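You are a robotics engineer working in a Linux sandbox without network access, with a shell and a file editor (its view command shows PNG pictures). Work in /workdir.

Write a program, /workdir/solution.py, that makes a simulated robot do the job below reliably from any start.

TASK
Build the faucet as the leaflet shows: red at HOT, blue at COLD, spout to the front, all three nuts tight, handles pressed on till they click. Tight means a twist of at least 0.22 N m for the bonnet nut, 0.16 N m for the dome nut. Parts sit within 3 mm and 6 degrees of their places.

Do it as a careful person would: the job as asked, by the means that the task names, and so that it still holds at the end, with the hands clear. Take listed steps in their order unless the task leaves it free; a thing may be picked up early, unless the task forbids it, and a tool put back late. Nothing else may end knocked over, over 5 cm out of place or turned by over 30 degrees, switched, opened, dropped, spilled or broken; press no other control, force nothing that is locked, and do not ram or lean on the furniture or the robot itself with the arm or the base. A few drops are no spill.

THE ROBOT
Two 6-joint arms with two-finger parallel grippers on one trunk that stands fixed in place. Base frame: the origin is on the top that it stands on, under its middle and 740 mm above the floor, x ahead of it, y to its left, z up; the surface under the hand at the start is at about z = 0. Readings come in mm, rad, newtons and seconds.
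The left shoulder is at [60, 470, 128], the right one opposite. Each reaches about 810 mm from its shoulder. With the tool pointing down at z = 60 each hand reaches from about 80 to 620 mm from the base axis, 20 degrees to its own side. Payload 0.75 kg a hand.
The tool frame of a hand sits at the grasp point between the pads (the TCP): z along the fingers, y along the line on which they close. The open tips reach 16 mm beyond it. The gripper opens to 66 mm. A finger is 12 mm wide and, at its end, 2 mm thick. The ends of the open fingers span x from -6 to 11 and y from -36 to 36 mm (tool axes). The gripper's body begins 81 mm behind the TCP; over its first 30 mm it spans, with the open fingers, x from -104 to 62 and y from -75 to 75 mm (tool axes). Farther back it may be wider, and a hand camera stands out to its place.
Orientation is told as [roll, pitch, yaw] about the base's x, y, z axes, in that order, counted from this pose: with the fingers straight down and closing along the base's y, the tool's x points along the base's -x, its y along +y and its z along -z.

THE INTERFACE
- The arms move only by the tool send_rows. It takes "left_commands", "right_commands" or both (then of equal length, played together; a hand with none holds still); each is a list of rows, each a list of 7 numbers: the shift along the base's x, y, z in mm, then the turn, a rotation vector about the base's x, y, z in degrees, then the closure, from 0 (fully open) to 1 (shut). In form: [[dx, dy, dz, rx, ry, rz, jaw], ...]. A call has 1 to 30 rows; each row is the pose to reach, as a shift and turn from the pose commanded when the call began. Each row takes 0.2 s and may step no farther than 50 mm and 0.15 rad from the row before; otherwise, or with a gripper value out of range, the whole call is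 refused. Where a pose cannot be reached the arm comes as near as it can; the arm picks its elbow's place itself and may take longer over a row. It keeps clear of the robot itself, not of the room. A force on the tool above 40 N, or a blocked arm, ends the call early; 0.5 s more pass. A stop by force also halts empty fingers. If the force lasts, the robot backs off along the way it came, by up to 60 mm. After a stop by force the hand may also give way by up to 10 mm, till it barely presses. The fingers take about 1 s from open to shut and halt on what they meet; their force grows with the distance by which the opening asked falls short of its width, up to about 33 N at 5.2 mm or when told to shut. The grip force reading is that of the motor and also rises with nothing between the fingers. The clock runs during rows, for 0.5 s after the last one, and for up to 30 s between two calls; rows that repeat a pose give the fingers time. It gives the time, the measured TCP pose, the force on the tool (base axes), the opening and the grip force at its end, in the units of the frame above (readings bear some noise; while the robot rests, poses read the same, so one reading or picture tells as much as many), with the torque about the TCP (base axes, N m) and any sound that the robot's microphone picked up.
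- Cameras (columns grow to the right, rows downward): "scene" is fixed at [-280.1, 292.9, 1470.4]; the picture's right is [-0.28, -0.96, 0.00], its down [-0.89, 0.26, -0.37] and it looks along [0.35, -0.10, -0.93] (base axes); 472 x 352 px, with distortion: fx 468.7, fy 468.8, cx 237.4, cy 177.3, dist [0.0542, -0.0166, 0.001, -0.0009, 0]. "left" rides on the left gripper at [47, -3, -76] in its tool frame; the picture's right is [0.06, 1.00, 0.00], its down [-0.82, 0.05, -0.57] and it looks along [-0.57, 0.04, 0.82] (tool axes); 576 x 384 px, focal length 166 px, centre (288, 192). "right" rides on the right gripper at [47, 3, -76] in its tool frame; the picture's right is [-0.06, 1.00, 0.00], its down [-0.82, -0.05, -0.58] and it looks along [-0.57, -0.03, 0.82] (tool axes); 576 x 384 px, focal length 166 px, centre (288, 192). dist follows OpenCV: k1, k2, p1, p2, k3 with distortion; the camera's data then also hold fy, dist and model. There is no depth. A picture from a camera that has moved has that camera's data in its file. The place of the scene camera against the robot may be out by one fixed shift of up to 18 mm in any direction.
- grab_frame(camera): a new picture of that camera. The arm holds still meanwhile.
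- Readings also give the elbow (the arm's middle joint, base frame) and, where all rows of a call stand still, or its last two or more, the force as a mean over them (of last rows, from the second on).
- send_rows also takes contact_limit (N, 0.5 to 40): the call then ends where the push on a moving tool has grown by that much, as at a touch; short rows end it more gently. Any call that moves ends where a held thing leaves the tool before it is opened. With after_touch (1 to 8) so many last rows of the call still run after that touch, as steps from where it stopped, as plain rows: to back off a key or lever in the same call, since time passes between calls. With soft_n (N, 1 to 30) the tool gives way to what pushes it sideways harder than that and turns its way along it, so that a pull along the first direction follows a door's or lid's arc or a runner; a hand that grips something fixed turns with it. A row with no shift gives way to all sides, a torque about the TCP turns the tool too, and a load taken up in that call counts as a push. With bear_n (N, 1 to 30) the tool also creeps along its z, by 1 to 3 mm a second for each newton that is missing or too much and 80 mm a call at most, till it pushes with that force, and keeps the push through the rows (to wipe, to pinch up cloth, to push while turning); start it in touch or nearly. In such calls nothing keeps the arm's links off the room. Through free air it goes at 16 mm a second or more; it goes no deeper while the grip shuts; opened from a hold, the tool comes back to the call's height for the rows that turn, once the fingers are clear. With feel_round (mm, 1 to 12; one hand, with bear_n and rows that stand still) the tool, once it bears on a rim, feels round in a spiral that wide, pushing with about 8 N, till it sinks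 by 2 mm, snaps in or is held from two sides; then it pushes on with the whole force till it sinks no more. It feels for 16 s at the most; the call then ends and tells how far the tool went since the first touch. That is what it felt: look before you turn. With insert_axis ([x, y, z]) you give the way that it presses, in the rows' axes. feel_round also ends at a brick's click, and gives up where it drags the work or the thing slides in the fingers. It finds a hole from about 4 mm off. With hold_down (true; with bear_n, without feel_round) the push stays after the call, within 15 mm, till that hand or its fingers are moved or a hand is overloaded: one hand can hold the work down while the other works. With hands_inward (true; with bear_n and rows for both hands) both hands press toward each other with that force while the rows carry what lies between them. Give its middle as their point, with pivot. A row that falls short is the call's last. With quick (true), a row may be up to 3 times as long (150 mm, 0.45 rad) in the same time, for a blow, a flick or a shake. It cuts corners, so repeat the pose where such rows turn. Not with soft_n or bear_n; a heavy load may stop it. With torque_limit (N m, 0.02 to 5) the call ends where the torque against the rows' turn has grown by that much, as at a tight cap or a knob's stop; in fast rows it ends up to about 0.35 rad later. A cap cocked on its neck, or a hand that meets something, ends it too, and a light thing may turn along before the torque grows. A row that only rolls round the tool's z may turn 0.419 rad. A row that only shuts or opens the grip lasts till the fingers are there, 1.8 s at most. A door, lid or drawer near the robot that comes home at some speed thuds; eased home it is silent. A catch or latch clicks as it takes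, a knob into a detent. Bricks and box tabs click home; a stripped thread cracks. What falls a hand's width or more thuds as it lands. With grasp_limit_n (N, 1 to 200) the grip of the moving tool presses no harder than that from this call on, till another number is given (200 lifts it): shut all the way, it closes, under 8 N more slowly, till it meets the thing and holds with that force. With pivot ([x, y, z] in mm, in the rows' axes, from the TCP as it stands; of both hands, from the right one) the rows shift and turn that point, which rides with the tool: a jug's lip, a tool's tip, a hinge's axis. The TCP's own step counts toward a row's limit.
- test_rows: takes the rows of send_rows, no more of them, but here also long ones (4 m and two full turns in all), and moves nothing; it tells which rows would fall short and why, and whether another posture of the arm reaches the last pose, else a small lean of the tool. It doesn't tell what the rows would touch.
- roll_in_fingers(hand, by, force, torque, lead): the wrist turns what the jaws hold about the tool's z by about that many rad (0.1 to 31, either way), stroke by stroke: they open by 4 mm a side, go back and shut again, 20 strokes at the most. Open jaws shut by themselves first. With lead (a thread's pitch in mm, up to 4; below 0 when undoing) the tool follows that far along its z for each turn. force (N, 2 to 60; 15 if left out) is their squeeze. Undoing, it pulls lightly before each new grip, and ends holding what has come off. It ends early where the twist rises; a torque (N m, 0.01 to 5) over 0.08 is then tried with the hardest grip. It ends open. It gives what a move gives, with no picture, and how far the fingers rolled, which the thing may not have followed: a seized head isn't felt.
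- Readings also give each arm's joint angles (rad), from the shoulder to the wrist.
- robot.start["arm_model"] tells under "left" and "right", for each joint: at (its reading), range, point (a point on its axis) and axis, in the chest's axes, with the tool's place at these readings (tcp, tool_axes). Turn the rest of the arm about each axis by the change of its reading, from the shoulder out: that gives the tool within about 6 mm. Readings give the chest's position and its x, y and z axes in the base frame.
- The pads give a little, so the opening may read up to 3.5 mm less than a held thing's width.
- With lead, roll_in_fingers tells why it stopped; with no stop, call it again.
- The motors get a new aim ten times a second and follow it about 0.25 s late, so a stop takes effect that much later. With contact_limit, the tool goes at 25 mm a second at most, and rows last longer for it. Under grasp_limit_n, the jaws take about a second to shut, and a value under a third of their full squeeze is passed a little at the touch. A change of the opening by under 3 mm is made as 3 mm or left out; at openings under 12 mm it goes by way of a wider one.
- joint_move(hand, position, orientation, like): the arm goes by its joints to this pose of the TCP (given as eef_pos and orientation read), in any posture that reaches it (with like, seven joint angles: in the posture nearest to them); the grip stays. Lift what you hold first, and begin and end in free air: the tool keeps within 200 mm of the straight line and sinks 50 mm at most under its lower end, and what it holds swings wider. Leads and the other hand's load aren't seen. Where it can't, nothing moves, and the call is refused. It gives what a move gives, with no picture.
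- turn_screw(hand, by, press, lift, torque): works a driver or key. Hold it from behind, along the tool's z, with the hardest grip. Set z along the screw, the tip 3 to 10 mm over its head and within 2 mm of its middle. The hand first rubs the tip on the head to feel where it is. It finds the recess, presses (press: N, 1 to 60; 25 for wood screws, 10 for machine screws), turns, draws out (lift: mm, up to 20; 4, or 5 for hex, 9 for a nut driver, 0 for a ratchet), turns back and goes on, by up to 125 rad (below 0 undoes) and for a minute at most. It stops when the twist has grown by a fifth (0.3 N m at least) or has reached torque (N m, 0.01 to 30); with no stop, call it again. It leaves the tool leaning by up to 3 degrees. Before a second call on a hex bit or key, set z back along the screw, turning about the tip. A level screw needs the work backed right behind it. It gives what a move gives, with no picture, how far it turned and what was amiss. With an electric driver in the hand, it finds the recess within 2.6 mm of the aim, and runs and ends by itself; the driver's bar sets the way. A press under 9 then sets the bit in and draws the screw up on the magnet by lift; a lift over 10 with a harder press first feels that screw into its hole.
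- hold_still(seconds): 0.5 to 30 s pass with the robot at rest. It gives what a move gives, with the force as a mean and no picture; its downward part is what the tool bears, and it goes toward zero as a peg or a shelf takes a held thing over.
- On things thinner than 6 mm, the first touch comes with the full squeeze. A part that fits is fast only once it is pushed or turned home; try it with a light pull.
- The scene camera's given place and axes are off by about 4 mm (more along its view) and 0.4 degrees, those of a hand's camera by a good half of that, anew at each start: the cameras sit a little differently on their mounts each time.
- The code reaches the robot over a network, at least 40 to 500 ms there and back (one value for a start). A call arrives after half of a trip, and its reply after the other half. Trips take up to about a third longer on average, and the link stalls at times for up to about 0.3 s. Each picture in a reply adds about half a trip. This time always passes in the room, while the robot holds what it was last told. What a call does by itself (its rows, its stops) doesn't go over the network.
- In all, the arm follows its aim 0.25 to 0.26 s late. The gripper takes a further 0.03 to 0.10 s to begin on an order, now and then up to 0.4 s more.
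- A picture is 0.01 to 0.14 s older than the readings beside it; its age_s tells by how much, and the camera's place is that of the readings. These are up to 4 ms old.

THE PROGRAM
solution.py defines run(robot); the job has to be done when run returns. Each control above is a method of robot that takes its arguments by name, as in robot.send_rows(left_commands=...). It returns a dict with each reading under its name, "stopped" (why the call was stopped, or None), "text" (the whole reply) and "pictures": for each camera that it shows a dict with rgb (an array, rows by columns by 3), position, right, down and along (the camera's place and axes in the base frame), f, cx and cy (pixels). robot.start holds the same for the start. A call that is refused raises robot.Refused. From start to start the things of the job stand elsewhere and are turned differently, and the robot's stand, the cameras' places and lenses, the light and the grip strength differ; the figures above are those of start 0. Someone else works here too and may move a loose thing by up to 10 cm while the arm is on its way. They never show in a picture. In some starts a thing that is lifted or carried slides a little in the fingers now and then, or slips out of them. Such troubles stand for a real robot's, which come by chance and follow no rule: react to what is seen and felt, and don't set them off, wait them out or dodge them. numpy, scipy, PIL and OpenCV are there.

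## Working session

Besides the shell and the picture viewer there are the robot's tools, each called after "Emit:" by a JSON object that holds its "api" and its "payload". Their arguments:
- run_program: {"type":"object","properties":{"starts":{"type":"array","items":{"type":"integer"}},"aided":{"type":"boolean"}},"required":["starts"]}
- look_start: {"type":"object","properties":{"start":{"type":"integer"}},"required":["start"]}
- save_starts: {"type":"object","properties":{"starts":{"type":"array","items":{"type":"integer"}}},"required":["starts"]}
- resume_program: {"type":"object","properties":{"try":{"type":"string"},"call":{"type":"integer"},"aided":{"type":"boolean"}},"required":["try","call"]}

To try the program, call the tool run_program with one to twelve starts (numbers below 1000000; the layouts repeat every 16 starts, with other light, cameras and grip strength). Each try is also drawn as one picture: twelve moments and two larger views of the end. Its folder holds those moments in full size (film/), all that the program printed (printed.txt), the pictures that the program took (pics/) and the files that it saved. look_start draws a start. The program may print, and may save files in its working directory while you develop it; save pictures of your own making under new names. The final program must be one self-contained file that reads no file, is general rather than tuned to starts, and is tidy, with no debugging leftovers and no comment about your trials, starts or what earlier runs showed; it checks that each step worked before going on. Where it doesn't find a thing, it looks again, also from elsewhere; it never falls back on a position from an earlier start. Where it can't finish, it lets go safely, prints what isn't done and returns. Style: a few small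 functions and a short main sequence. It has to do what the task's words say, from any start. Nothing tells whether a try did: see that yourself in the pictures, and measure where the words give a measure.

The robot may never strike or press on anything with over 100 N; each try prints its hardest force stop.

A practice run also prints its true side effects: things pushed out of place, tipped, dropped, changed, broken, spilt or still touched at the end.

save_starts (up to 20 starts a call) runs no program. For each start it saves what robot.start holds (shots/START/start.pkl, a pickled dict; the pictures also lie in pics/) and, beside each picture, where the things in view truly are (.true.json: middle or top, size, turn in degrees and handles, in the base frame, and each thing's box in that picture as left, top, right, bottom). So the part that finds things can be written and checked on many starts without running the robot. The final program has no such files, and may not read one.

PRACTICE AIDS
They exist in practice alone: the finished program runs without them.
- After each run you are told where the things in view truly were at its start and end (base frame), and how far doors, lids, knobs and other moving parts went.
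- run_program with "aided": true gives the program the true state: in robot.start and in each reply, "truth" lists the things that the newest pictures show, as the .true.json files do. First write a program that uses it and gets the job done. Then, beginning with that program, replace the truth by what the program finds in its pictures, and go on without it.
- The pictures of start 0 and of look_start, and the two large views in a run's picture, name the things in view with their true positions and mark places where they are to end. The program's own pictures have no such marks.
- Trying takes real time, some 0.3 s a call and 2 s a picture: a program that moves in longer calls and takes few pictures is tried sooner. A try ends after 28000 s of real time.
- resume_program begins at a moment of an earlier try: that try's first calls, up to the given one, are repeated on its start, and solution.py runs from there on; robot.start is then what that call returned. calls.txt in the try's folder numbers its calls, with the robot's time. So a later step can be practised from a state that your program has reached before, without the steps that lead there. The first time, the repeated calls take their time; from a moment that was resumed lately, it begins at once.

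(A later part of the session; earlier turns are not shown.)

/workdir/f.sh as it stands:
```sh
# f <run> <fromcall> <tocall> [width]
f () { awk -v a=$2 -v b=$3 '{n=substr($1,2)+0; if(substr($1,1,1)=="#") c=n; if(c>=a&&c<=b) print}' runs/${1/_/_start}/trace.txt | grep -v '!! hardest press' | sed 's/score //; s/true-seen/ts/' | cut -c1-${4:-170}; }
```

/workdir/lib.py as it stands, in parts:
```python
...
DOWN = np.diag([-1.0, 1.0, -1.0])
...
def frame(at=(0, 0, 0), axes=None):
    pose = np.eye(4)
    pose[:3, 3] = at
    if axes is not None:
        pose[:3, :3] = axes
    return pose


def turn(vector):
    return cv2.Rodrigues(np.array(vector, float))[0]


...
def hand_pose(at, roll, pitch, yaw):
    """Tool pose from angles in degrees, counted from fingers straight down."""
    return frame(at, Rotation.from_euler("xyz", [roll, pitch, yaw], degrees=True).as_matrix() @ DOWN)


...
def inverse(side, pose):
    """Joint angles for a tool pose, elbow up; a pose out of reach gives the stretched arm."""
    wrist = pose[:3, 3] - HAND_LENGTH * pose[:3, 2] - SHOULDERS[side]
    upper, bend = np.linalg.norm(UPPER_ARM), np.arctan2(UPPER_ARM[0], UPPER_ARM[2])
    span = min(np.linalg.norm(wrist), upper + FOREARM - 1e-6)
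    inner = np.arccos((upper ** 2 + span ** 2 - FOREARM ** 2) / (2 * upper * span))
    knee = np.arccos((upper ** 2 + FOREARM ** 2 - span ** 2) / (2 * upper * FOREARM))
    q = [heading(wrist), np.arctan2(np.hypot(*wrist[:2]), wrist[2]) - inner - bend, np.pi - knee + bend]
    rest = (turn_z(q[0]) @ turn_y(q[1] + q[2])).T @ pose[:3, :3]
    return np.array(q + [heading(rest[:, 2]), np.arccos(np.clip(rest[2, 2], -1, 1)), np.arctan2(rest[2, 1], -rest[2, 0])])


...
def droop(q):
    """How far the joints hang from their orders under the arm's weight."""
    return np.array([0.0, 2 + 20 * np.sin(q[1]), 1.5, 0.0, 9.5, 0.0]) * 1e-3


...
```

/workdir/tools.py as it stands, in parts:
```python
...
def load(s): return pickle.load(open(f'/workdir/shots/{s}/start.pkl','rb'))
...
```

```bash
cd /workdir && . ./f.sh; for r in 96 111; do n=$(grep 'move: spout' runs/025_start$r/trace.txt | head -1 | cut -d' ' -f1 | tr -d '#'); m=$(grep 'mishap: spout' runs/025_start$r/trace.txt | head -1 | cut -d' ' -f1 | tr -d '#'); f 025_$r $n $((m+25)) 230; echo ------; done
```

```text
#377 base: base [119.2 203.5   0.7] tilt 0 yaw 89.6 0.74/0.93 ts [ -1.2  -0.5 -20.2] foot 0 tilt 0 yaw 90
#377 inspect: bearing ring [119.3 203.3  66.9] tilt 0 yaw -0.4 0.84/0.95 ts [-1.3 -0.3 -0.9] foot 66 tilt 0 yaw -18

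#377 move: spout left cost 9.9 at [362.6 608.4  26.1] to [392.2   7.3  19.5] tilts 16 16 cpu 137
#379 loose: spout [436.8 581.4  19.6] tilt 90 yaw -176.4 0.74/0.99 ts [-5.4  1.2  0.4] foot -9 tilt 90 yaw -175
#381 loose: spout [436.2 581.3  19.1] tilt 90 yaw -176.6 0.75/0.99 ts [-5.   1.   0.9] foot -9 tilt 90 yaw -175
#386 shut: [361.1 609.8  25.5] miss [-0.3  0.8 -0.2] F [ 1.8 -0.8  5.5] Tz 0.06 q6 0.40 gap 16.8
#388 held: spout [436.9 580.6  67.3] tilt 90 yaw -177.2 0.71/1.00 hand [-80.9  -2.4   8.9] ts [-7.1  1.7  2.7] foot 40 tilt 92 yaw 143
#391 held: spout [391.9   4.8  57.8] tilt 90 yaw 138.7 0.70/0.99 hand [-81.6  -3.4   9.3] ts [-1.8  3.2  1.2] foot 31 tilt 91 yaw 111
#394 set down: [356.3  81.2  27.3] miss [-0.1  0.3 -1.4] F [0.1 0.  0.9] Tz 0.06 q6 -0.06 gap 16.8
#401 found: spout [391.6   7.5  19.4] tilt 90 0.65/0.98 ts [0.7 2.9 0.5] foot -9 tilt 90 yaw 140

#401 move: spout left cost 19.0 at [362.5  81.9  27.3] to [119.2 203.5  70.7] tilts 29 63 cpu 164
#403 loose: spout [390.5   7.9  18.8] tilt 90 yaw 139.0 0.77/0.99 ts [1.1 2.2 1.2] foot -9 tilt 90 yaw 140
#405 loose: spout [390.8   7.   18. ] tilt 90 yaw 139.0 0.78/0.99 ts [0.7 3.  2. ] foot -9 tilt 90 yaw 140
#409 shut: [362.8  81.6  24.7] miss [ 0.5 -0.1 -1.1] F [-6.9  5.4 -0.1] Tz 0.15 q6 0.56 gap 16.8
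#411 held: spout [387.9   6.1  64.3] tilt 91 yaw 139.5 0.77/1.00 hand [-78.5  -2.3   9.3] ts [1.4 2.4 1.7] foot 39 tilt 90 yaw 133
#414 base: base [118.2 202.1   1.3] tilt 0 yaw 89.8 0.43/0.76 ts [ -0.2   0.9 -20.8] foot 0 tilt 0 yaw 90
#414 held: spout [119.3 202.  142.5] tilt 0 yaw 0.8 0.71/1.00 hand [-78.7  -2.7  10.1] ts [-1.8 -0.  -0.2] foot 141 tilt 1 yaw 91
#414 offset: [-1.3 -1.4 71.8]
#422 base: base [119.2 202.8   0.9] tilt 0 yaw 89.7 0.45/0.59 ts [ -1.2   0.2 -20.4] foot 0 tilt 0 yaw 90
#422 held: spout [121.9 203.5 121. ] tilt 3 yaw 0.3 0.72/0.99 hand [-77.6  -2.8   9.8] ts [-1.6 -1.  -1.4] foot 118 tilt 3 yaw 90
#422 offset: [ 1.4  0.  50.3]
#426 base: base [118.6 202.5   0.8] tilt 0 yaw 89.4 0.43/0.67 ts [ -0.6   0.5 -20.3] foot 0 tilt 0 yaw 90
#426 held: spout [121.7 202.2 122.7] tilt 2 yaw -0.6 0.73/0.97 hand [-76.7  -2.7   9.2] ts [-2.7 -1.2 -1.4] foot 119 tilt 2 yaw 89
#426 offset: [ 1.1 -1.2 51.9]
#429 base: base [118.7 202.6   0.9] tilt 0 yaw 89.4 0.44/0.66 ts [ -0.7   0.4 -20.4] foot 0 tilt 0 yaw 90
#429 held: spout [122.  202.1 119.9] tilt 2 yaw -0.3 0.73/0.98 hand [-75.9  -2.7   8.7] ts [-3.1 -2.5 -1.6] foot 116 tilt 2 yaw 89
#429 offset: [ 1.5 -1.3 49.1]
#430 lower: [185.8 209.  154.2] miss [-0.4  0.  -0.4] F [-0.6  0.2  0.7] Tz 0.04 q6 -2.31 gap 16.8
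#431 held: spout [121.5 201.9 116.6] tilt 2 yaw -0.2 0.72/0.97 hand [-75.3  -2.7   8.4] ts [-3.5 -2.5 -2.4] foot 112 tilt 2 yaw 89
#432 lower: [186.6 209.1 151.3] miss [ 0.4  0.1 -0.4] F [-2.6 -0.2  1.2] Tz 0.04 q6 -2.27 gap 16.8
#433 held: spout [121.4 202.7 114.3] tilt 2 yaw -0.5 0.72/0.98 hand [-75.8  -2.6   7.7] ts [-2.8 -2.8 -2.3] foot 110 tilt 2 yaw 89
#434 lower: [186.2 209.5 148.2] miss [ 0.   0.5 -0.5] F [ 1.5  1.1 -0.1] Tz -0.24 q6 -2.24 gap 16.8
#435 held: spout [121.3 203.2 110.3] tilt 2 yaw -0.5 0.71/0.98 hand [-76.1  -2.6   7.6] ts [-2.6 -3.  -2.6] foot 106 tilt 2 yaw 89
#436 lower: [186.7 210.1 145.2] miss [ 0.6  1.1 -0.4] F [-1.  -1.5  1.8] Tz 0.12 q6 -2.21 gap 16.8
#437 held: spout [118.  202.  104.4] tilt 3 yaw 0.7 0.74/0.99 hand [-80.8  -2.8   9.6] ts [ 1.2 -2.   0.4] foot 103 tilt 3 yaw 89
#438 lower: [186.9 209.6 140.5] miss [ 0.7  0.6 -0.1] F [-1.7 -1.   1.4] Tz 0.10 q6 -2.15 gap 16.8
#439 held: spout [121.5 203.4 103.1] tilt 2 yaw -0.8 0.72/0.98 hand [-76.3  -2.6   7.4] ts [-2.9 -2.6 -2.2] foot 99 tilt 3 yaw 89
#440 lower: [187.  209.9 135.7] miss [0.9 1.  0. ] F [-1.   2.   1.5] Tz -0.04 q6 -2.09 gap 16.8
#441 held: spout [121.8 203.7  98.7] tilt 2 yaw -0.6 0.72/0.98 hand [-76.1  -2.5   7. ] ts [-3.6 -2.  -2. ] foot 95 tilt 3 yaw 89
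#442 lower: [187.  209.9 130.5] miss [ 0.8  0.9 -0.2] F [-1.9 -1.3  1.5] Tz 0.10 q6 -2.02 gap 16.8
#443 held: spout [121.3 203.1  92.9] tilt 2 yaw -0.5 0.72/0.99 hand [-76.8  -2.5   7.4] ts [-2.8 -1.7 -1.6] foot 89 tilt 3 yaw 89
#444 base: base [120.2 204.    0. ] tilt 0 yaw 90.4 0.57/0.38 ts [ -2.2  -1.  -19.5] foot 0 tilt 0 yaw 90
#444 held: spout [121.1 203.3  92.9] tilt 2 yaw -0.5 0.72/0.99 hand [-76.8  -2.4   7.2] ts [-2.8 -1.8 -1.5] foot 89 tilt 3 yaw 89
#444 offset: [-0.4 -0.8 22.9]
#448 mishap: spout the arm is out of step with its orders
#450 base: base [118.9 203.9   2. ] tilt 0 yaw 89.6 0.66/0.79 ts [ -0.9  -0.9 -21.5] foot 0 tilt 0 yaw 90
#450 inspect: spout [119.  204.1  85.7] tilt 3 yaw 1.1 0.77/0.98 ts [-2.3 -0.4  1.6] foot 74 tilt 3 yaw 92
#456 press: [118.1 206.1 146.9] miss [-2.9  0.9 -1.8] F [ 0.3 -0.7  2.5] Tz -0.02 q6 -1.85 gap 28.1
#457 press: [118.4 204.6 147.6] miss [-2.7 -0.6  0.4] F [ 0.2  4.3 -1.3] Tz -0.01 q6 -1.85 gap 28.1
#458 press: [118.  205.7 143.4] miss [-3.1  0.5 -0.8] F [-0.7  0.   5. ] Tz 0.00 q6 -1.85 gap 28.1
#459 press: [117.9 205.6 143. ] miss [-3.2  0.4  0.3] F [0.5 0.5 4.3] Tz -0.02 q6 -1.85 gap 28.1
#460 press: [117.7 205.7 140.5] miss [-3.3  0.5 -0.7] F [-1.2 -1.5  4.6] Tz 0.02 q6 -1.85 gap 28.1
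#461 press: [117.7 205.6 140.2] miss [-3.3  0.4  0.5] F [-1.6 -0.8  4.5] Tz 0.03 q6 -1.85 gap 28.1
#462 press: [117.8 206.1 138.3] miss [-3.2  0.9  0.1] F [-0.3 -0.4  4.3] Tz -0.04 q6 -1.86 gap 28.1
#463 press: [117.8 205.9 136.2] miss [-3.2  0.7 -0.5] F [-0.7  1.1  4.5] Tz -0.01 q6 -1.85 gap 28.1
#464 press: [117.8 206.  135.8] miss [-3.2  0.8  0.6] F [-0.5 -0.1  4.6] Tz 0.01 q6 -1.86 gap 28.1
#465 press: [117.9 206.  133.6] miss [-3.2  0.8 -0.1] F [0.  1.2 4.1] Tz -0.03 q6 -1.86 gap 28.1
#466 press: [117.8 205.7 132.3] miss [-3.3  0.5  0.1] F [-0.3  0.6  5. ] Tz -0.01 q6 -1.86 gap 28.1
#467 press: [117.8 205.9 130.9] miss [-3.3  0.7  0.2] F [-0.5 -0.4  4.1] Tz -0.04 q6 -1.86 gap 28.1
#468 press: [117.9 205.7 129.9] miss [-3.2  0.5  0.8] F [-1.3  0.9  5.5] Tz -0.05 q6 -1.86 gap 28.1
#469 press: [117.4 204.9 129.4] miss [-3.6 -0.3  1.7] F [-0.2  0.5  8.6] Tz -0.01 q6 -1.86 gap 28.4
#470 press: [117.2 204.6 129.1] miss [-3.9 -0.6  2.9] F [-0.8  0.3 16.3] Tz -0.04 q6 -1.86 gap 28.4
#473 base: base [119.2 203.7   1.2] tilt 0 yaw 89.5 0.74/0.93 ts [ -1.2  -0.7 -20.7] foot 0 tilt 0 yaw 90
#473 inspect: spout [119.1 203.9  72.3] tilt 1 yaw -0.8 0.67/0.93 ts [-0.4  0.4 -2.5] foot 63 tilt 2 yaw 90

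#473 move: dome nut right cost 11.5 at [527.9 -43.4  22.2] to [240.   0.  -0.] tilts 30 30 cpu 188
------
#399 base: base [221.8  55.8  -1.8] tilt 0 yaw -176.4 0.77/0.84 ts [ -0.8   0.2 -17.7] foot 0 tilt 0 yaw -176
#399 inspect: bearing ring [221.8  55.7  64.4] tilt 0 yaw 93.6 0.79/0.93 ts [-0.8 -0.7  1.6] foot 66 tilt 0 yaw -25

#399 move: spout left cost 9.8 at [314.5 562.8  26.1] to [103.3 124.2  19.5] tilts 16 16 cpu 128
#401 loose: spout [256.9 507.5  19.5] tilt 90 yaw 20.5 0.70/1.00 ts [-0.5 -0.6  0.5] foot -9 tilt 90 yaw -161
#403 loose: spout [256.6 507.   19.6] tilt 90 yaw 20.5 0.71/1.00 ts [-0.2 -0.2  0.4] foot -9 tilt 90 yaw -161
#409 shut: [313.4 563.5  25.5] miss [-0.3  0.8 -0.8] F [ 1.4 -0.7  4. ] Tz -0.08 q6 2.42 gap 17.0
#411 held: spout [257.2 505.   71.6] tilt 90 yaw 20.5 0.71/1.00 hand [-82.4   2.8   7.4] ts [ 1.2  1.8 -1.4] foot 44 tilt 91 yaw -122
#413 held: spout [104.8 122.8  61.7] tilt 97 yaw 19.7 0.67/0.96 hand [-80.8   0.9   1.4] ts [ 2.  -1.1  8.5] foot 26 tilt 92 yaw -131
#418 set down: [164.4 175.3  28.9] miss [ 0.8 -1.9  1.4] F [0.9 0.4 1.9] Tz 0.00 q6 1.21 gap 16.8
#425 found: spout [103.8 124.7  19.5] tilt 90 0.63/0.98 ts [-1.4  1.1  0.5] foot -9 tilt 90 yaw -161

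#425 move: spout left cost 20.9 at [160.8 185.5  27.5] to [221.8  55.8  68.2] tilts 50 41 cpu 150
#428 loose: spout [105.  126.4  19.4] tilt 90 yaw 18.8 0.79/0.99 ts [-1.7 -1.5  0.5] foot -9 tilt 90 yaw -161
#430 loose: spout [105.5 127.8  19.2] tilt 90 yaw 18.0 0.79/0.99 ts [-3.2 -1.8  0.8] foot -9 tilt 90 yaw -161
#434 shut: [163.9 186.5  27.2] miss [ 1.3 -1.9 -0.1] F [-1.   2.7  1.4] Tz -0.02 q6 -2.33 gap 16.8
#436 held: spout [109.4 124.   67.7] tilt 89 yaw 18.6 0.64/0.95 hand [-69.5   1.6  50.2] ts [-1.4 -0.8 -0.5] foot 40 tilt 89 yaw -177
#440 held: spout [222.6  70.3 158.3] tilt 4 yaw 92.2 0.65/0.98 hand [-68.9   2.4  55.1] ts [2.2 0.5 2.9] foot 154 tilt 6 yaw -177
#443 held: spout [ 96.5 115.9  57.7] tilt 89 yaw 16.5 0.67/0.98 hand [-67.7   2.9  61. ] ts [-1.1  4.   2.8] foot 44 tilt 90 yaw -139
#449 set down: [154.9 196.7  31.3] miss [-2.1 -0.6  2.4] F [ 0.  -0.5  2.2] Tz 0.02 q6 -2.42 gap 16.8
#452 mishap: spout the arm is out of step with its orders
#456 found: spout [100.5 122.2  19.3] tilt 90 0.64/0.98 ts [-1.   0.5  0.6] foot -9 tilt 90 yaw -161

#456 move: spout left cost 23.0 at [159.7 180.6  27. ] to [221.8  55.8  68.2] tilts 30 68 cpu 186
#458 loose: spout [101.6 122.3  18.7] tilt 90 yaw 18.7 0.76/0.99 ts [-1.4 -0.2  1.3] foot -9 tilt 90 yaw -161
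#460 loose: spout [101.  121.4  18.1] tilt 90 yaw 18.9 0.76/0.98 ts [-0.5  0.3  1.9] foot -9 tilt 90 yaw -161
#467 shut: [159.1 180.9  27.7] miss [-0.3  0.3  1.9] F [ 3.3 -3.2 -0.8] Tz -0.15 q6 2.20 gap 16.8
#469 held: spout [100.7 119.5  68. ] tilt 89 yaw 19.1 0.73/1.00 hand [-69.6   2.5  45.9] ts [-0.1  0.1 -1.1] foot 39 tilt 89 yaw -171
#471 base: base [218.2  54.4  -1.3] tilt 0 yaw -176.1 0.78/0.43 ts [  2.8   1.6 -18.2] foot 0 tilt 0 yaw -176
#471 held: spout [230.2  50.  153. ] tilt 6 yaw 94.5 0.69/0.99 hand [-68.5   2.6  46.7] ts [-2.5 -0.3  0.2] foot 132 tilt 6 yaw -174
#471 offset: [12.1 -5.7 84.3]
------
```

```bash
cd /workdir && cat /tmp/l.py; ./py /tmp/l.py 025_96 444 450 | cut -c1-260; echo; ./py /tmp/l.py 025_111 434 441 | cut -c1-260; grep -h 'heard' runs/02[345]_*/trace.txt | sed 's/^#[0-9]* *//' | sort | uniq -c | sort -rn | head -20
```

```text
import pickle,sys,numpy as np
np.set_printoptions(precision=1,suppress=True,linewidth=220)
run=sys.argv[1].replace('_','_start'); a,b=int(sys.argv[2]),int(sys.argv[3])
D=pickle.load(open(f'/workdir/runs/{run}/log.pkl','rb'))
for i,(n,kw,r) in enumerate(D['log'],1):
    if a<=i<=b and n=='send_rows':
        side='left' if 'left_commands' in kw else 'right'
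        rows=np.array(kw[side+'_commands'])
        print(i,side,len(rows),'last',rows[-1],'t %.1f'%r['t'],'pos',np.array(r[side+'_eef_pos']),'ori',np.degrees(r[side+'_orientation']),'F',np.array(r[side+'_contact_force']),'gap',r[side+'_finger_gap'],'q',np.round(r[side+'_joint angles'],2).tolist(),r['stopped'] or '',[k for k in r if not k.startswith(('left','right','chest')) and k not in('t','stopped','text','pictures','truth')])
445 left 2 last [ 2.3 -2.1  5.  -0.2 -0.4  0.6  1. ] t 873.2 pos [192.6 210.9 134.6] ori [  61.9   22.4 -175.9] F [ 1.6  2.1 -2.7] gap 16.8 q [0.8, -0.56, 0.0, 2.83, 1.95, 0.48, 2.05]  []
446 left 2 last [0.  0.  0.  0.  0.  0.  0.4] t 874.5 pos [194.8 211.  136.4] ori [  61.9   23.  -175.4] F [ 3.2  0.2 -2. ] gap 39.9 q [0.8, -0.57, 0.0, 2.83, 1.95, 0.47, 2.05]  []
447 left 6 last [-17.3  40.5  24.6  -1.1  -0.1  -1.6   0.4] t 876.4 pos [179.5 248.3 165.1] ori [  63.8   23.4 -176.4] F [ 1.  -3.9 -0.1] gap 39.9 q [0.55, -0.86, 0.0, 2.85, 1.42, 0.69, 2.52]  []
448 left 28 last [-101.3  -83.5   -6.2   54.   -44.4  -97.4    0. ] t 882.7 pos [ 77.7 166.9 161.3] ori [ 5.9  2.  59.9] F [ 0.4 -0.2  3. ] gap 66.0 q [1.44, -0.13, 0.0, 1.95, 0.11, 1.36, 2.46]  []
449 left 10 last [-23.   33.3   0.9  -5.    0.8 -45.1   0. ] t 885.4 pos [ 55.8 198.3 157.8] ori [ 3.5  5.7 15.2] F [ 0.3 -5.4 -0.2] gap 66.0 q [1.51, -0.23, 0.0, 2.06, 0.11, 1.35, 1.74]  []

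434 left 2 last [0. 0. 0. 0. 0. 0. 1.] t 889.0 pos [166.9 184.6  28.6] ori [  47.2  -21.4 -152.7] F [-1.   2.7  1.4] gap 16.8 q [1.01, -0.07, 0.0, 2.81, 2.49, 0.54, 2.37]  []
435 left 8 last [ 0.4  2.1 56.3 -0.3 -0.5 -0.   1. ] t 891.2 pos [163.9 188.8  77.3] ori [  46.6  -21.3 -153.3] F [ 0.5  0.  -4.3] gap 16.8 q [1.0, -0.34, 0.0, 2.76, 1.86, 0.35, 3.03]  []
437 left 30 last [   1.5    8.6   44.3   -4.2  -89.1 -132.     1. ] t 900.6 pos [167.3 194.4 124.1] ori [ 1.1 24.8 50.1] F [-0.5  0.5 -6.1] gap 16.8 q [0.92, -0.2, 0.0, 2.22, 0.48, 1.1, 1.57]  []
438 left 29 last [ 64.4 -59.   56.5 -46.  -12.4 -99.3   1. ] t 907.1 pos [242.5 142.3 181.4] ori [-39.3  10.3 -65. ] F [-4.1 10.5 -3.3] gap 16.8 q [0.77, 0.27, 0.0, 1.53, 0.58, 1.75, -0.32]  []
439 left 7 last [-1.4  6.2 38.5  0.2 -0.8 -1.4  1. ] t 909.1 pos [234.1 139.1 212.9] ori [-40.1   9.8 -68.6] F [-0.5 -1.  -6.8] gap 16.8 q [0.79, 0.26, 0.0, 1.44, 0.6, 1.85, -0.3]  []
441 left 30 last [-97.   21.4 -92.1  54.4  33.  105.3   1. ] t 926.5 pos [138.5 161.9 132.5] ori [ 9.9 37.1 67.3] F [ 2.2 -0.2  0.5] gap 16.8 q [0.94, -0.2, 0.0, 2.27, 0.78, 1.03, 1.65]  []
     65 !! heard: snap
      2 !! heard: snap hardest press of base, trunk or arm so far: 49 N
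```

```bash
cd /workdir && cat > /tmp/c.py <<'EOF'
import pickle,sys,numpy as np
from lib import *
np.set_printoptions(precision=1,suppress=True,linewidth=220)
run=sys.argv[1].replace('_','_start'); a,b=int(sys.argv[2]),int(sys.argv[3])
D=pickle.load(open(f'/workdir/runs/{run}/log.pkl','rb'))
rp=lambda r,s:hand_pose(r[s+'_eef_pos'],*np.degrees(r[s+'_orientation']))
cmd={s:frame(D['start'][s+'_eef_pos'],DOWN) for s in('left','right')}
for i,(n,kw,r) in enumerate(D['log'],1):
    if n!='send_rows': continue
    side='left' if 'left_commands' in kw else 'right'
    row=np.array(kw[side+'_commands'])[-1]; c=cmd[side]
    cmd[side]=frame(c[:3,3]+row[:3],turn(np.radians(row[3:6]))@c[:3,:3])
    m=rp(r,side)
    if a<=i<=b:
        qm,qc=inverse(side,m),inverse(side,cmd[side])
        print(i,side,len(kw[side+'_commands']),'pos',m[:3,3],'m-c',(m-cmd[side])[:3,3],'q',np.round(qm,2).tolist(),'dq',1e3*(qm-qc),'-droop',1e3*(qm-qc-droop(qm)),r['stopped'] or '')
    if r['stopped'] or any('out of reach' in k for k in r): cmd[side]=m; 
EOF
./py /tmp/c.py 025_96 401 456 | cut -c1-230; echo; ./py /tmp/c.py 025_111 425 452 | cut -c1-230
```

```text
402 left 25 pos [386.7  97.1  77. ] m-c [-0.6 -1.4 -2. ] q [-0.66, 0.69, 1.14, -0.5, 1.55, 0.49] dq [-1.7  9.8 -8.4 -3.9  5.9 -9.9] -droop [-1.7 -4.8 -9.9 -3.9 -3.6 -9.9] 
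404 left 4 pos [374.8  90.4  52.9] m-c [ 1.5  0.  -0.9] q [-0.68, 0.69, 1.21, -0.5, 1.47, 0.51] dq [  3.2   7.9  -9.5  -2.8   6.1 -15.4] -droop [  3.2  -6.8 -11.   -2.8  -3.4 -15.4] 
406 left 3 pos [368.6  86.3  38.8] m-c [ 1.  -0.1 -0.9] q [-0.7, 0.7, 1.24, -0.51, 1.43, 0.52] dq [  3.4   6.9  -6.6  -5.9   4.6 -10.2] -droop [  3.4  -8.1  -8.1  -5.9  -4.9 -10.2] 
407 left 4 pos [366.   85.5  33. ] m-c [ 1.6  0.7 -0.5] q [-0.7, 0.71, 1.25, -0.51, 1.42, 0.53] dq [  5.9   6.   -6.1  -6.7   6.3 -13.3] -droop [  5.9  -9.   -7.6  -6.7  -3.2 -13.3] 
408 left 2 pos [365.8  84.7  31.8] m-c [-0.4  2.2 -3.7] q [-0.7, 0.71, 1.25, -0.51, 1.41, 0.53] dq [  5.1   6.3   5.2  -6.    2.  -12.1] -droop [  5.1  -8.7   3.7  -6.   -7.5 -12.1] 
409 left 2 pos [365.5  84.3  31.3] m-c [-0.7  1.8 -4.2] q [-0.7, 0.71, 1.25, -0.51, 1.41, 0.53] dq [  3.9   8.4   3.2  -5.4   3.  -12. ] -droop [  3.9  -6.7   1.7  -5.4  -6.5 -12. ] 
410 left 8 pos [363.6  83.6  76.9] m-c [ -1.3   1.5 -22.2] q [-0.7, 0.66, 1.18, -0.51, 1.53, 0.46] dq [  2.2  46.8   0.3  -4.1   1.7 -13.1] -droop [  2.2  32.5  -1.2  -4.1  -7.8 -13.1] 
412 left 30 pos [218.  150.6 179.6] m-c [ 0.6 -0.7 -8. ] q [-0.76, -0.35, 2.44, -1.34, 0.67, -1.75] dq [ -8.   18.9  -4.7  29.1 -11.7 -40.3] -droop [ -8.   23.7  -6.2  29.1 -21.2 -40.3] 
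413 left 11 pos [189.6 213.5 184.5] m-c [ 0.3 -1.4 -2.8] q [-0.78, -0.74, 2.71, -1.37, 0.49, -2.72] dq [ -3.2  16.5 -11.9  41.6   3.6 -49.9] -droop [ -3.2  28.  -13.4  41.6  -5.9 -49.9] 
415 left 2 pos [191.7 212.2 171.5] m-c [-0.3 -0.8 -1.2] q [-0.77, -0.69, 2.72, -1.41, 0.49, -2.62] dq [ -7.9   6.  -11.7  52.7  -4.3 -61.4] -droop [ -7.9  16.7 -13.2  52.7 -13.8 -61.4] 
416 left 2 pos [191.2 212.1 178.3] m-c [ 0.1 -1.9 -3.5] q [-0.77, -0.71, 2.73, -1.44, 0.49, -2.59] dq [ -9.1  18.4 -13.9  50.   -3.7 -59.2] -droop [ -9.1  29.5 -15.4  50.  -13.2 -59.2] 
417 left 4 pos [191.6 212.9 163.7] m-c [-0.7 -0.7  0.7] q [-0.77, -0.68, 2.76, -1.57, 0.48, -2.46] dq [ -8.9  -3.  -15.4  73.9  -9.7 -92.1] -droop [ -8.9   7.5 -16.9  73.9 -19.2 -92.1] 
418 left 2 pos [192.1 212.5 163.7] m-c [-0.4 -0.8  0. ] q [-0.77, -0.67, 2.77, -1.6, 0.49, -2.42] dq [ -6.9   1.  -14.2  63.5  -7.8 -77.9] -droop [ -6.9  11.4 -15.7  63.5 -17.3 -77.9] 
419 left 2 pos [192.1 212.5 166.7] m-c [-0.  -1.3 -3.9] q [-0.77, -0.68, 2.77, -1.61, 0.49, -2.4] dq [ -7.2  15.1 -12.4  54.8  -7.9 -65.6] -droop [ -7.2  25.7 -13.9  54.8 -17.4 -65.6] 
420 left 2 pos [192.1 212.3 163.9] m-c [-0.7 -0.8 -0.4] q [-0.77, -0.67, 2.77, -1.61, 0.49, -2.41] dq [ -7.9   1.2 -12.5  58.7  -8.3 -69.8] -droop [ -7.9  11.7 -14.   58.7 -17.8 -69.8] 
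421 left 2 pos [191.4 213.1 165.8] m-c [-0.9 -0.5 -4.6] q [-0.77, -0.68, 2.77, -1.6, 0.49, -2.42] dq [ -8.1  10.8 -12.3  76.   -9.3 -86.5] -droop [ -8.1  21.4 -13.8  76.  -18.8 -86.5] 
423 left 2 pos [193.2 210.2 166.9] m-c [-2.1  1.9 -5.8] q [-0.77, -0.67, 2.76, -1.62, 0.49, -2.42] dq [ -7.   -1.6   1.5  58.5 -13.  -70.5] -droop [ -7.    8.8   0.   58.5 -22.5 -70.5] 
424 left 2 pos [191.6 209.4 164.7] m-c [-2.   0.5 -5.7] q [-0.77, -0.66, 2.76, -1.6, 0.5, -2.41] dq [-10.3   5.8  -1.3  47.5 -11.8 -60.1] -droop [-10.3  16.1  -2.8  47.5 -21.3 -60.1] 
425 left 2 pos [191.1 210.6 166.5] m-c [ 0.5 -1.7 -2.9] q [-0.76, -0.67, 2.75, -1.57, 0.51, -2.43] dq [ -4.8  16.8 -18.5  68.1  -4.  -71.6] -droop [ -4.8  27.2 -20.   68.1 -13.5 -71.6] 
427 left 2 pos [191.  211.  166.9] m-c [-0.  -1.3 -3. ] q [-0.76, -0.67, 2.76, -1.6, 0.51, -2.42] dq [ -2.1  14.4 -17.3  73.7  -0.6 -83.4] -droop [ -2.1  24.8 -18.8  73.7 -10.1 -83.4] 
428 left 2 pos [190.5 209.9 162.9] m-c [ 0.1 -0.7 -0.3] q [-0.78, -0.66, 2.77, -1.62, 0.49, -2.4] dq [ -5.8   2.1 -13.2  57.9  -9.2 -69.1] -droop [ -5.8  12.4 -14.7  57.9 -18.7 -69.1] 
430 left 4 pos [190.  209.7 159.5] m-c [ 0.4 -0.6 -0.3] q [-0.78, -0.65, 2.78, -1.68, 0.49, -2.34] dq [ -5.9   1.3 -12.3  52.4 -12.2 -66.4] -droop [ -5.9  11.4 -13.8  52.4 -21.7 -66.4] 
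432 left 3 pos [191.  209.8 156.7] m-c [-0.5 -1.4 -0. ] q [-0.77, -0.64, 2.78, -1.71, 0.5, -2.3] dq [ -2.1   4.7 -14.5  57.1  -1.  -70. ] -droop [ -2.1  14.6 -16.   57.1 -10.5 -70. ] 
434 left 3 pos [190.7 210.2 153.5] m-c [-1.2 -1.2 -0.3] q [-0.79, -0.63, 2.79, -1.74, 0.48, -2.27] dq [-14.6  -2.3 -13.2  60.2 -20.  -75.9] -droop [-14.6   7.5 -14.7  60.2 -29.5 -75.9] 
436 left 3 pos [191.4 210.8 150.6] m-c [-0.9 -0.8 -0.2] q [-0.78, -0.62, 2.8, -1.76, 0.48, -2.24] dq [-11.9  -4.1 -13.8  68.  -20.5 -83. ] -droop [-11.9   5.6 -15.3  68.  -30.  -83. ] 
438 left 4 pos [191.9 210.3 146.1] m-c [-0.9 -1.5  0. ] q [-0.78, -0.6, 2.8, -1.81, 0.5, -2.18] dq [ -6.8  -0.2 -17.7  78.  -13.2 -88.1] -droop [ -6.8   9.1 -19.2  78.  -22.7 -88.1] 
440 left 4 pos [192.4 210.7 141.3] m-c [-1.2 -1.4  0.1] q [-0.78, -0.59, 2.82, -1.87, 0.49, -2.13] dq [-12.1  -4.4 -16.4  71.6 -23.3 -95.7] -droop [-12.1   4.6 -17.9  71.6 -32.8 -95.7] 
442 left 4 pos [192.8 210.7 136.2] m-c [-1.5 -1.7 -0.1] q [-0.78, -0.57, 2.83, -1.94, 0.5, -2.05] dq [-12.8  -3.  -15.1  61.3 -22.5 -82.1] -droop [-12.8   5.7 -16.6  61.3 -32.  -82.1] 
445 left 2 pos [192.6 210.9 134.6] m-c [-4.   0.6 -6.7] q [-0.8, -0.57, 2.83, -1.94, 0.48, -2.06] dq [ -9.5   6.   -1.8  60.8 -15.2 -77.6] -droop [ -9.5  14.7  -3.3  60.8 -24.7 -77.6] 
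446 left 2 pos [194.8 211.  136.4] m-c [-1.8  0.7 -4.9] q [-0.8, -0.57, 2.83, -1.95, 0.47, -2.05] dq [-11.9   1.   -5.5  54.9 -28.  -71.8] -droop [-11.9   9.8  -7.   54.9 -37.5 -71.8] 
447 left 6 pos [179.5 248.3 165.1] m-c [ 0.3 -2.5 -0.8] q [-0.55, -0.85, 2.85, -1.42, 0.7, -2.52] dq [-28.1  13.5 -14.5  25.3 -23.8 -42.8] -droop [-28.1  26.6 -16.   25.3 -33.3 -42.8] 
448 left 28 pos [ 77.7 166.9 161.3] m-c [-0.2 -0.5  1.6] q [-1.44, -0.13, 1.95, -0.11, 1.36, -2.46] dq [ -7.7   6.1 -12.5  10.9  14.8 -16.5] -droop [ -7.7   6.7 -14.   10.9   5.3 -16.5] 
449 left 10 pos [ 55.8 198.3 157.8] m-c [ 0.8 -2.4 -2.8] q [-1.51, -0.23, 2.06, -0.11, 1.35, -1.74] dq [ -4.   20.7 -10.5   9.1   5.  -21.8] -droop [ -4.   23.3 -12.    9.1  -4.5 -21.8] 
451 left 5 pos [103.9 208.6 169.8] m-c [-0.9  0.6 -5.4] q [-1.32, -0.27, 2.06, -0.11, 1.39, -1.82] dq [-11.1  18.3   1.   11.4   5.1 -13.7] -droop [-11.1  21.6  -0.5  11.4  -4.4 -13.7] 
452 left 2 pos [104.3 209.5 150.6] m-c [-0.2 -1.2  2.7] q [-1.32, -0.25, 2.11, -0.11, 1.33, -1.82] dq [-10.3   3.7 -13.8  12.   12.7 -17.7] -droop [-10.3   6.7 -15.3  12.    3.2 -17.7] 
453 left 2 pos [110.1 209.  151.1] m-c [-1.5  2.2 -5.5] q [-1.32, -0.25, 2.1, -0.08, 1.32, -1.86] dq [-11.6  18.4   1.6  11.6  11.2 -21.2] -droop [-11.6  21.4   0.1  11.6   1.7 -21.2] 
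454 left 2 pos [113.8 207.8 152.5] m-c [-1.3  1.4 -5.1] q [-1.32, -0.26, 2.1, -0.07, 1.31, -1.87] dq [ -7.2  16.4   2.2   5.4   6.8 -14.2] -droop [ -7.2  19.5   0.7   5.4  -2.7 -14.2] 
455 left 2 pos [116.1 208.2 152.7] m-c [ 0.1  1.9 -5.2] q [-1.32, -0.26, 2.1, -0.06, 1.31, -1.88] dq [ -2.7  15.2   3.8   7.    5.5 -15.3] -droop [ -2.7  18.3   2.3   7.   -4.  -15.3] 
456 left 3 pos [115.6 209.4 148.2] m-c [ 0.6 -0.8  1.3] q [-1.32, -0.25, 2.11, -0.05, 1.3, -1.88] dq [ -5.4   3.4  -8.    9.5   6.6 -19.1] -droop [ -5.4   6.4  -9.5   9.5  -2.9 -19.1] 

426 left 30 pos [135.1 179.8  95.8] m-c [-3.3 -5.4  5.1] q [-0.97, -0.36, 2.74, -1.68, 0.54, -2.72] dq [ -18.4   -5.1  -37.4  114.6   -7.6 -131.3] -droop [ -18.4    0.   -38.9  114.6  -17.1 -131.3] 
427 left 7 pos [159.4 219.5  66. ] m-c [-1.1 -4.9  7.1] q [-0.92, -0.41, 2.88, -1.94, 0.4, -2.9] dq [  -1.6  -23.4  -33.6  177.   -17.4 -193.6] -droop [  -1.6  -17.5  -35.1  177.   -26.9 -193.6] 
429 left 4 pos [160.8 203.7  42.6] m-c [-3.3  1.8  4.8] q [-0.99, -0.22, 2.85, -2.33, 0.45, -2.54] dq [  10.9  -47.2  -10.5  157.9  -49.5 -164.2] -droop [  10.9  -44.9  -12.   157.9  -59.  -164.2] 
431 left 3 pos [164.6 194.   31.6] m-c [-3.1  3.1  3.6] q [-1.0, -0.12, 2.83, -2.45, 0.5, -2.41] dq [   7.6  -42.4   -1.6   98.2  -46.7 -113. ] -droop [   7.6  -42.1   -3.1   98.2  -56.2 -113. ] 
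432 left 2 pos [164.2 191.7  31.9] m-c [-4.3  1.6  3.1] q [-1.0, -0.11, 2.82, -2.42, 0.51, -2.43] dq [   2.3  -38.8   -7.6  109.8  -51.4 -119.7] -droop [   2.3  -38.6   -9.1  109.8  -60.9 -119.7] 
433 left 4 pos [166.  185.8  28.2] m-c [-2.8  1.4  3.2] q [-1.01, -0.07, 2.81, -2.48, 0.53, -2.38] dq [   5.3  -37.8   -8.8   97.8  -54.1 -109.8] -droop [   5.3  -38.4  -10.3   97.8  -63.6 -109.8] 
434 left 2 pos [166.9 184.6  28.6] m-c [-1.9  0.2  3.6] q [-1.01, -0.07, 2.81, -2.49, 0.54, -2.37] dq [   5.5  -33.8  -11.3   90.5  -48.9 -103.6] -droop [   5.5  -34.5  -12.8   90.5  -58.4 -103.6] 
435 left 8 pos [163.9 188.8  77.3] m-c [-5.3  2.2 -4. ] q [-1.0, -0.34, 2.76, -1.87, 0.35, -3.03] dq [   8.9    1.4   -9.   179.7    7.7 -180.7] -droop [   8.9    6.1  -10.5  179.7   -1.8 -180.7] 
437 left 30 pos [167.3 194.4 124.1] m-c [-3.4 -0.7 -1.5] q [-0.92, -0.2, 2.21, -0.48, 1.1, -1.57] dq [-25.3   6.7  -8.7  27.3   5.6 -60.7] -droop [-25.3   8.7 -10.2  27.3  -3.9 -60.7] 
438 left 29 pos [242.5 142.3 181.4] m-c [ 7.4  6.2 -0.7] q [-0.77, 0.27, 1.53, -0.58, 1.75, 0.32] dq [ 22.9   2.4  -1.1   7.3   9.7 -47.8] -droop [ 22.9  -5.   -2.6   7.3   0.2 -47.8] 
439 left 7 pos [234.1 139.1 212.9] m-c [ 0.4 -3.2 -7.7] q [-0.79, 0.26, 1.44, -0.6, 1.85, 0.3] dq [ -0.2  27.6  -2.9 -12.4   3.2 -23.2] -droop [ -0.2  20.5  -4.4 -12.4  -6.3 -23.2] 
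441 left 30 pos [138.5 161.9 132.5] m-c [ 1.8 -1.8  4. ] q [-0.94, -0.2, 2.27, -0.77, 1.03, -1.65] dq [-16.6  -4.8 -25.   44.5   1.6 -59.6] -droop [-16.6  -2.9 -26.5  44.5  -7.9 -59.6] 
442 left 27 pos [153.5 184.6  76.6] m-c [-0.1 -3.   2.9] q [-1.03, -0.33, 2.77, -1.91, 0.37, -2.92] dq [  14.2   -1.   -30.8  188.3    0.6 -186.3] -droop [  14.2    3.5  -32.3  188.3   -8.9 -186.3] 
444 left 4 pos [152.  188.6  43.5] m-c [-1.3 -2.7  4.7] q [-0.98, -0.16, 2.81, -2.2, 0.52, -2.56] dq [   4.4  -23.5  -22.4  117.1  -28.  -127.6] -droop [   4.4  -22.4  -23.9  117.1  -37.5 -127.6] 
445 left 2 pos [156.  193.   41.8] m-c [-0.7 -2.2  4.5] q [-0.95, -0.16, 2.82, -2.21, 0.54, -2.55] dq [   3.1  -28.1  -22.5  113.2  -37.4 -120.6] -droop [   3.1  -26.9  -24.   113.2  -46.9 -120.6] 
446 left 2 pos [156.9 192.7  42.2] m-c [-0.8 -3.9  5.6] q [-0.94, -0.15, 2.82, -2.2, 0.56, -2.56] dq [   2.1  -27.1  -27.2  116.6  -34.6 -127.4] -droop [   2.1  -26.1  -28.7  116.6  -44.1 -127.4] 
447 left 5 pos [158.5 194.8  38.6] m-c [ 0.1 -1.8  6.5] q [-0.94, -0.13, 2.84, -2.25, 0.57, -2.51] dq [   7.2  -40.2  -20.3  110.4  -42.8 -126.5] -droop [   7.2  -39.6  -21.8  110.4  -52.3 -126.5] 
448 left 4 pos [156.5 194.1  35.9] m-c [-2.6 -2.2  6.2] q [-0.94, -0.12, 2.84, -2.27, 0.58, -2.49] dq [  -2.6  -44.4  -19.8  112.4  -51.6 -133.3] -droop [  -2.6  -44.   -21.3  112.4  -61.1 -133.3] 
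449 left 4 pos [157.9 194.7  32.9] m-c [-1.5 -1.6  6. ] q [-0.93, -0.1, 2.84, -2.28, 0.6, -2.47] dq [   7.6  -43.7  -20.9  124.8  -50.8 -136.7] -droop [   7.6  -43.8  -22.4  124.8  -60.3 -136.7] 
450 left 2 pos [154.9 194.5  34.5] m-c [-4.   2.6 -0.7] q [-0.95, -0.12, 2.84, -2.27, 0.56, -2.48] dq [   9.1  -23.8  -10.7  123.6  -42.4 -132.8] -droop [   9.1  -23.5  -12.2  123.6  -51.9 -132.8] 
451 left 2 pos [155.2 192.7  36.1] m-c [-3.7  0.8  0.9] q [-0.96, -0.12, 2.83, -2.28, 0.56, -2.47] dq [   2.6  -25.9  -13.3  110.4  -43.2 -127.6] -droop [   2.6  -25.5  -14.8  110.4  -52.7 -127.6] 
452 left 6 pos [146.6 229.4  71.9] m-c [-1.  -4.2  6.9] q [-0.8, -0.46, 2.89, -1.65, 0.55, -3.03] dq [  -7.5  -20.7  -35.   131.9   -1.2 -154.4] -droop [  -7.5  -13.9  -36.5  131.9  -10.7 -154.4] 
```

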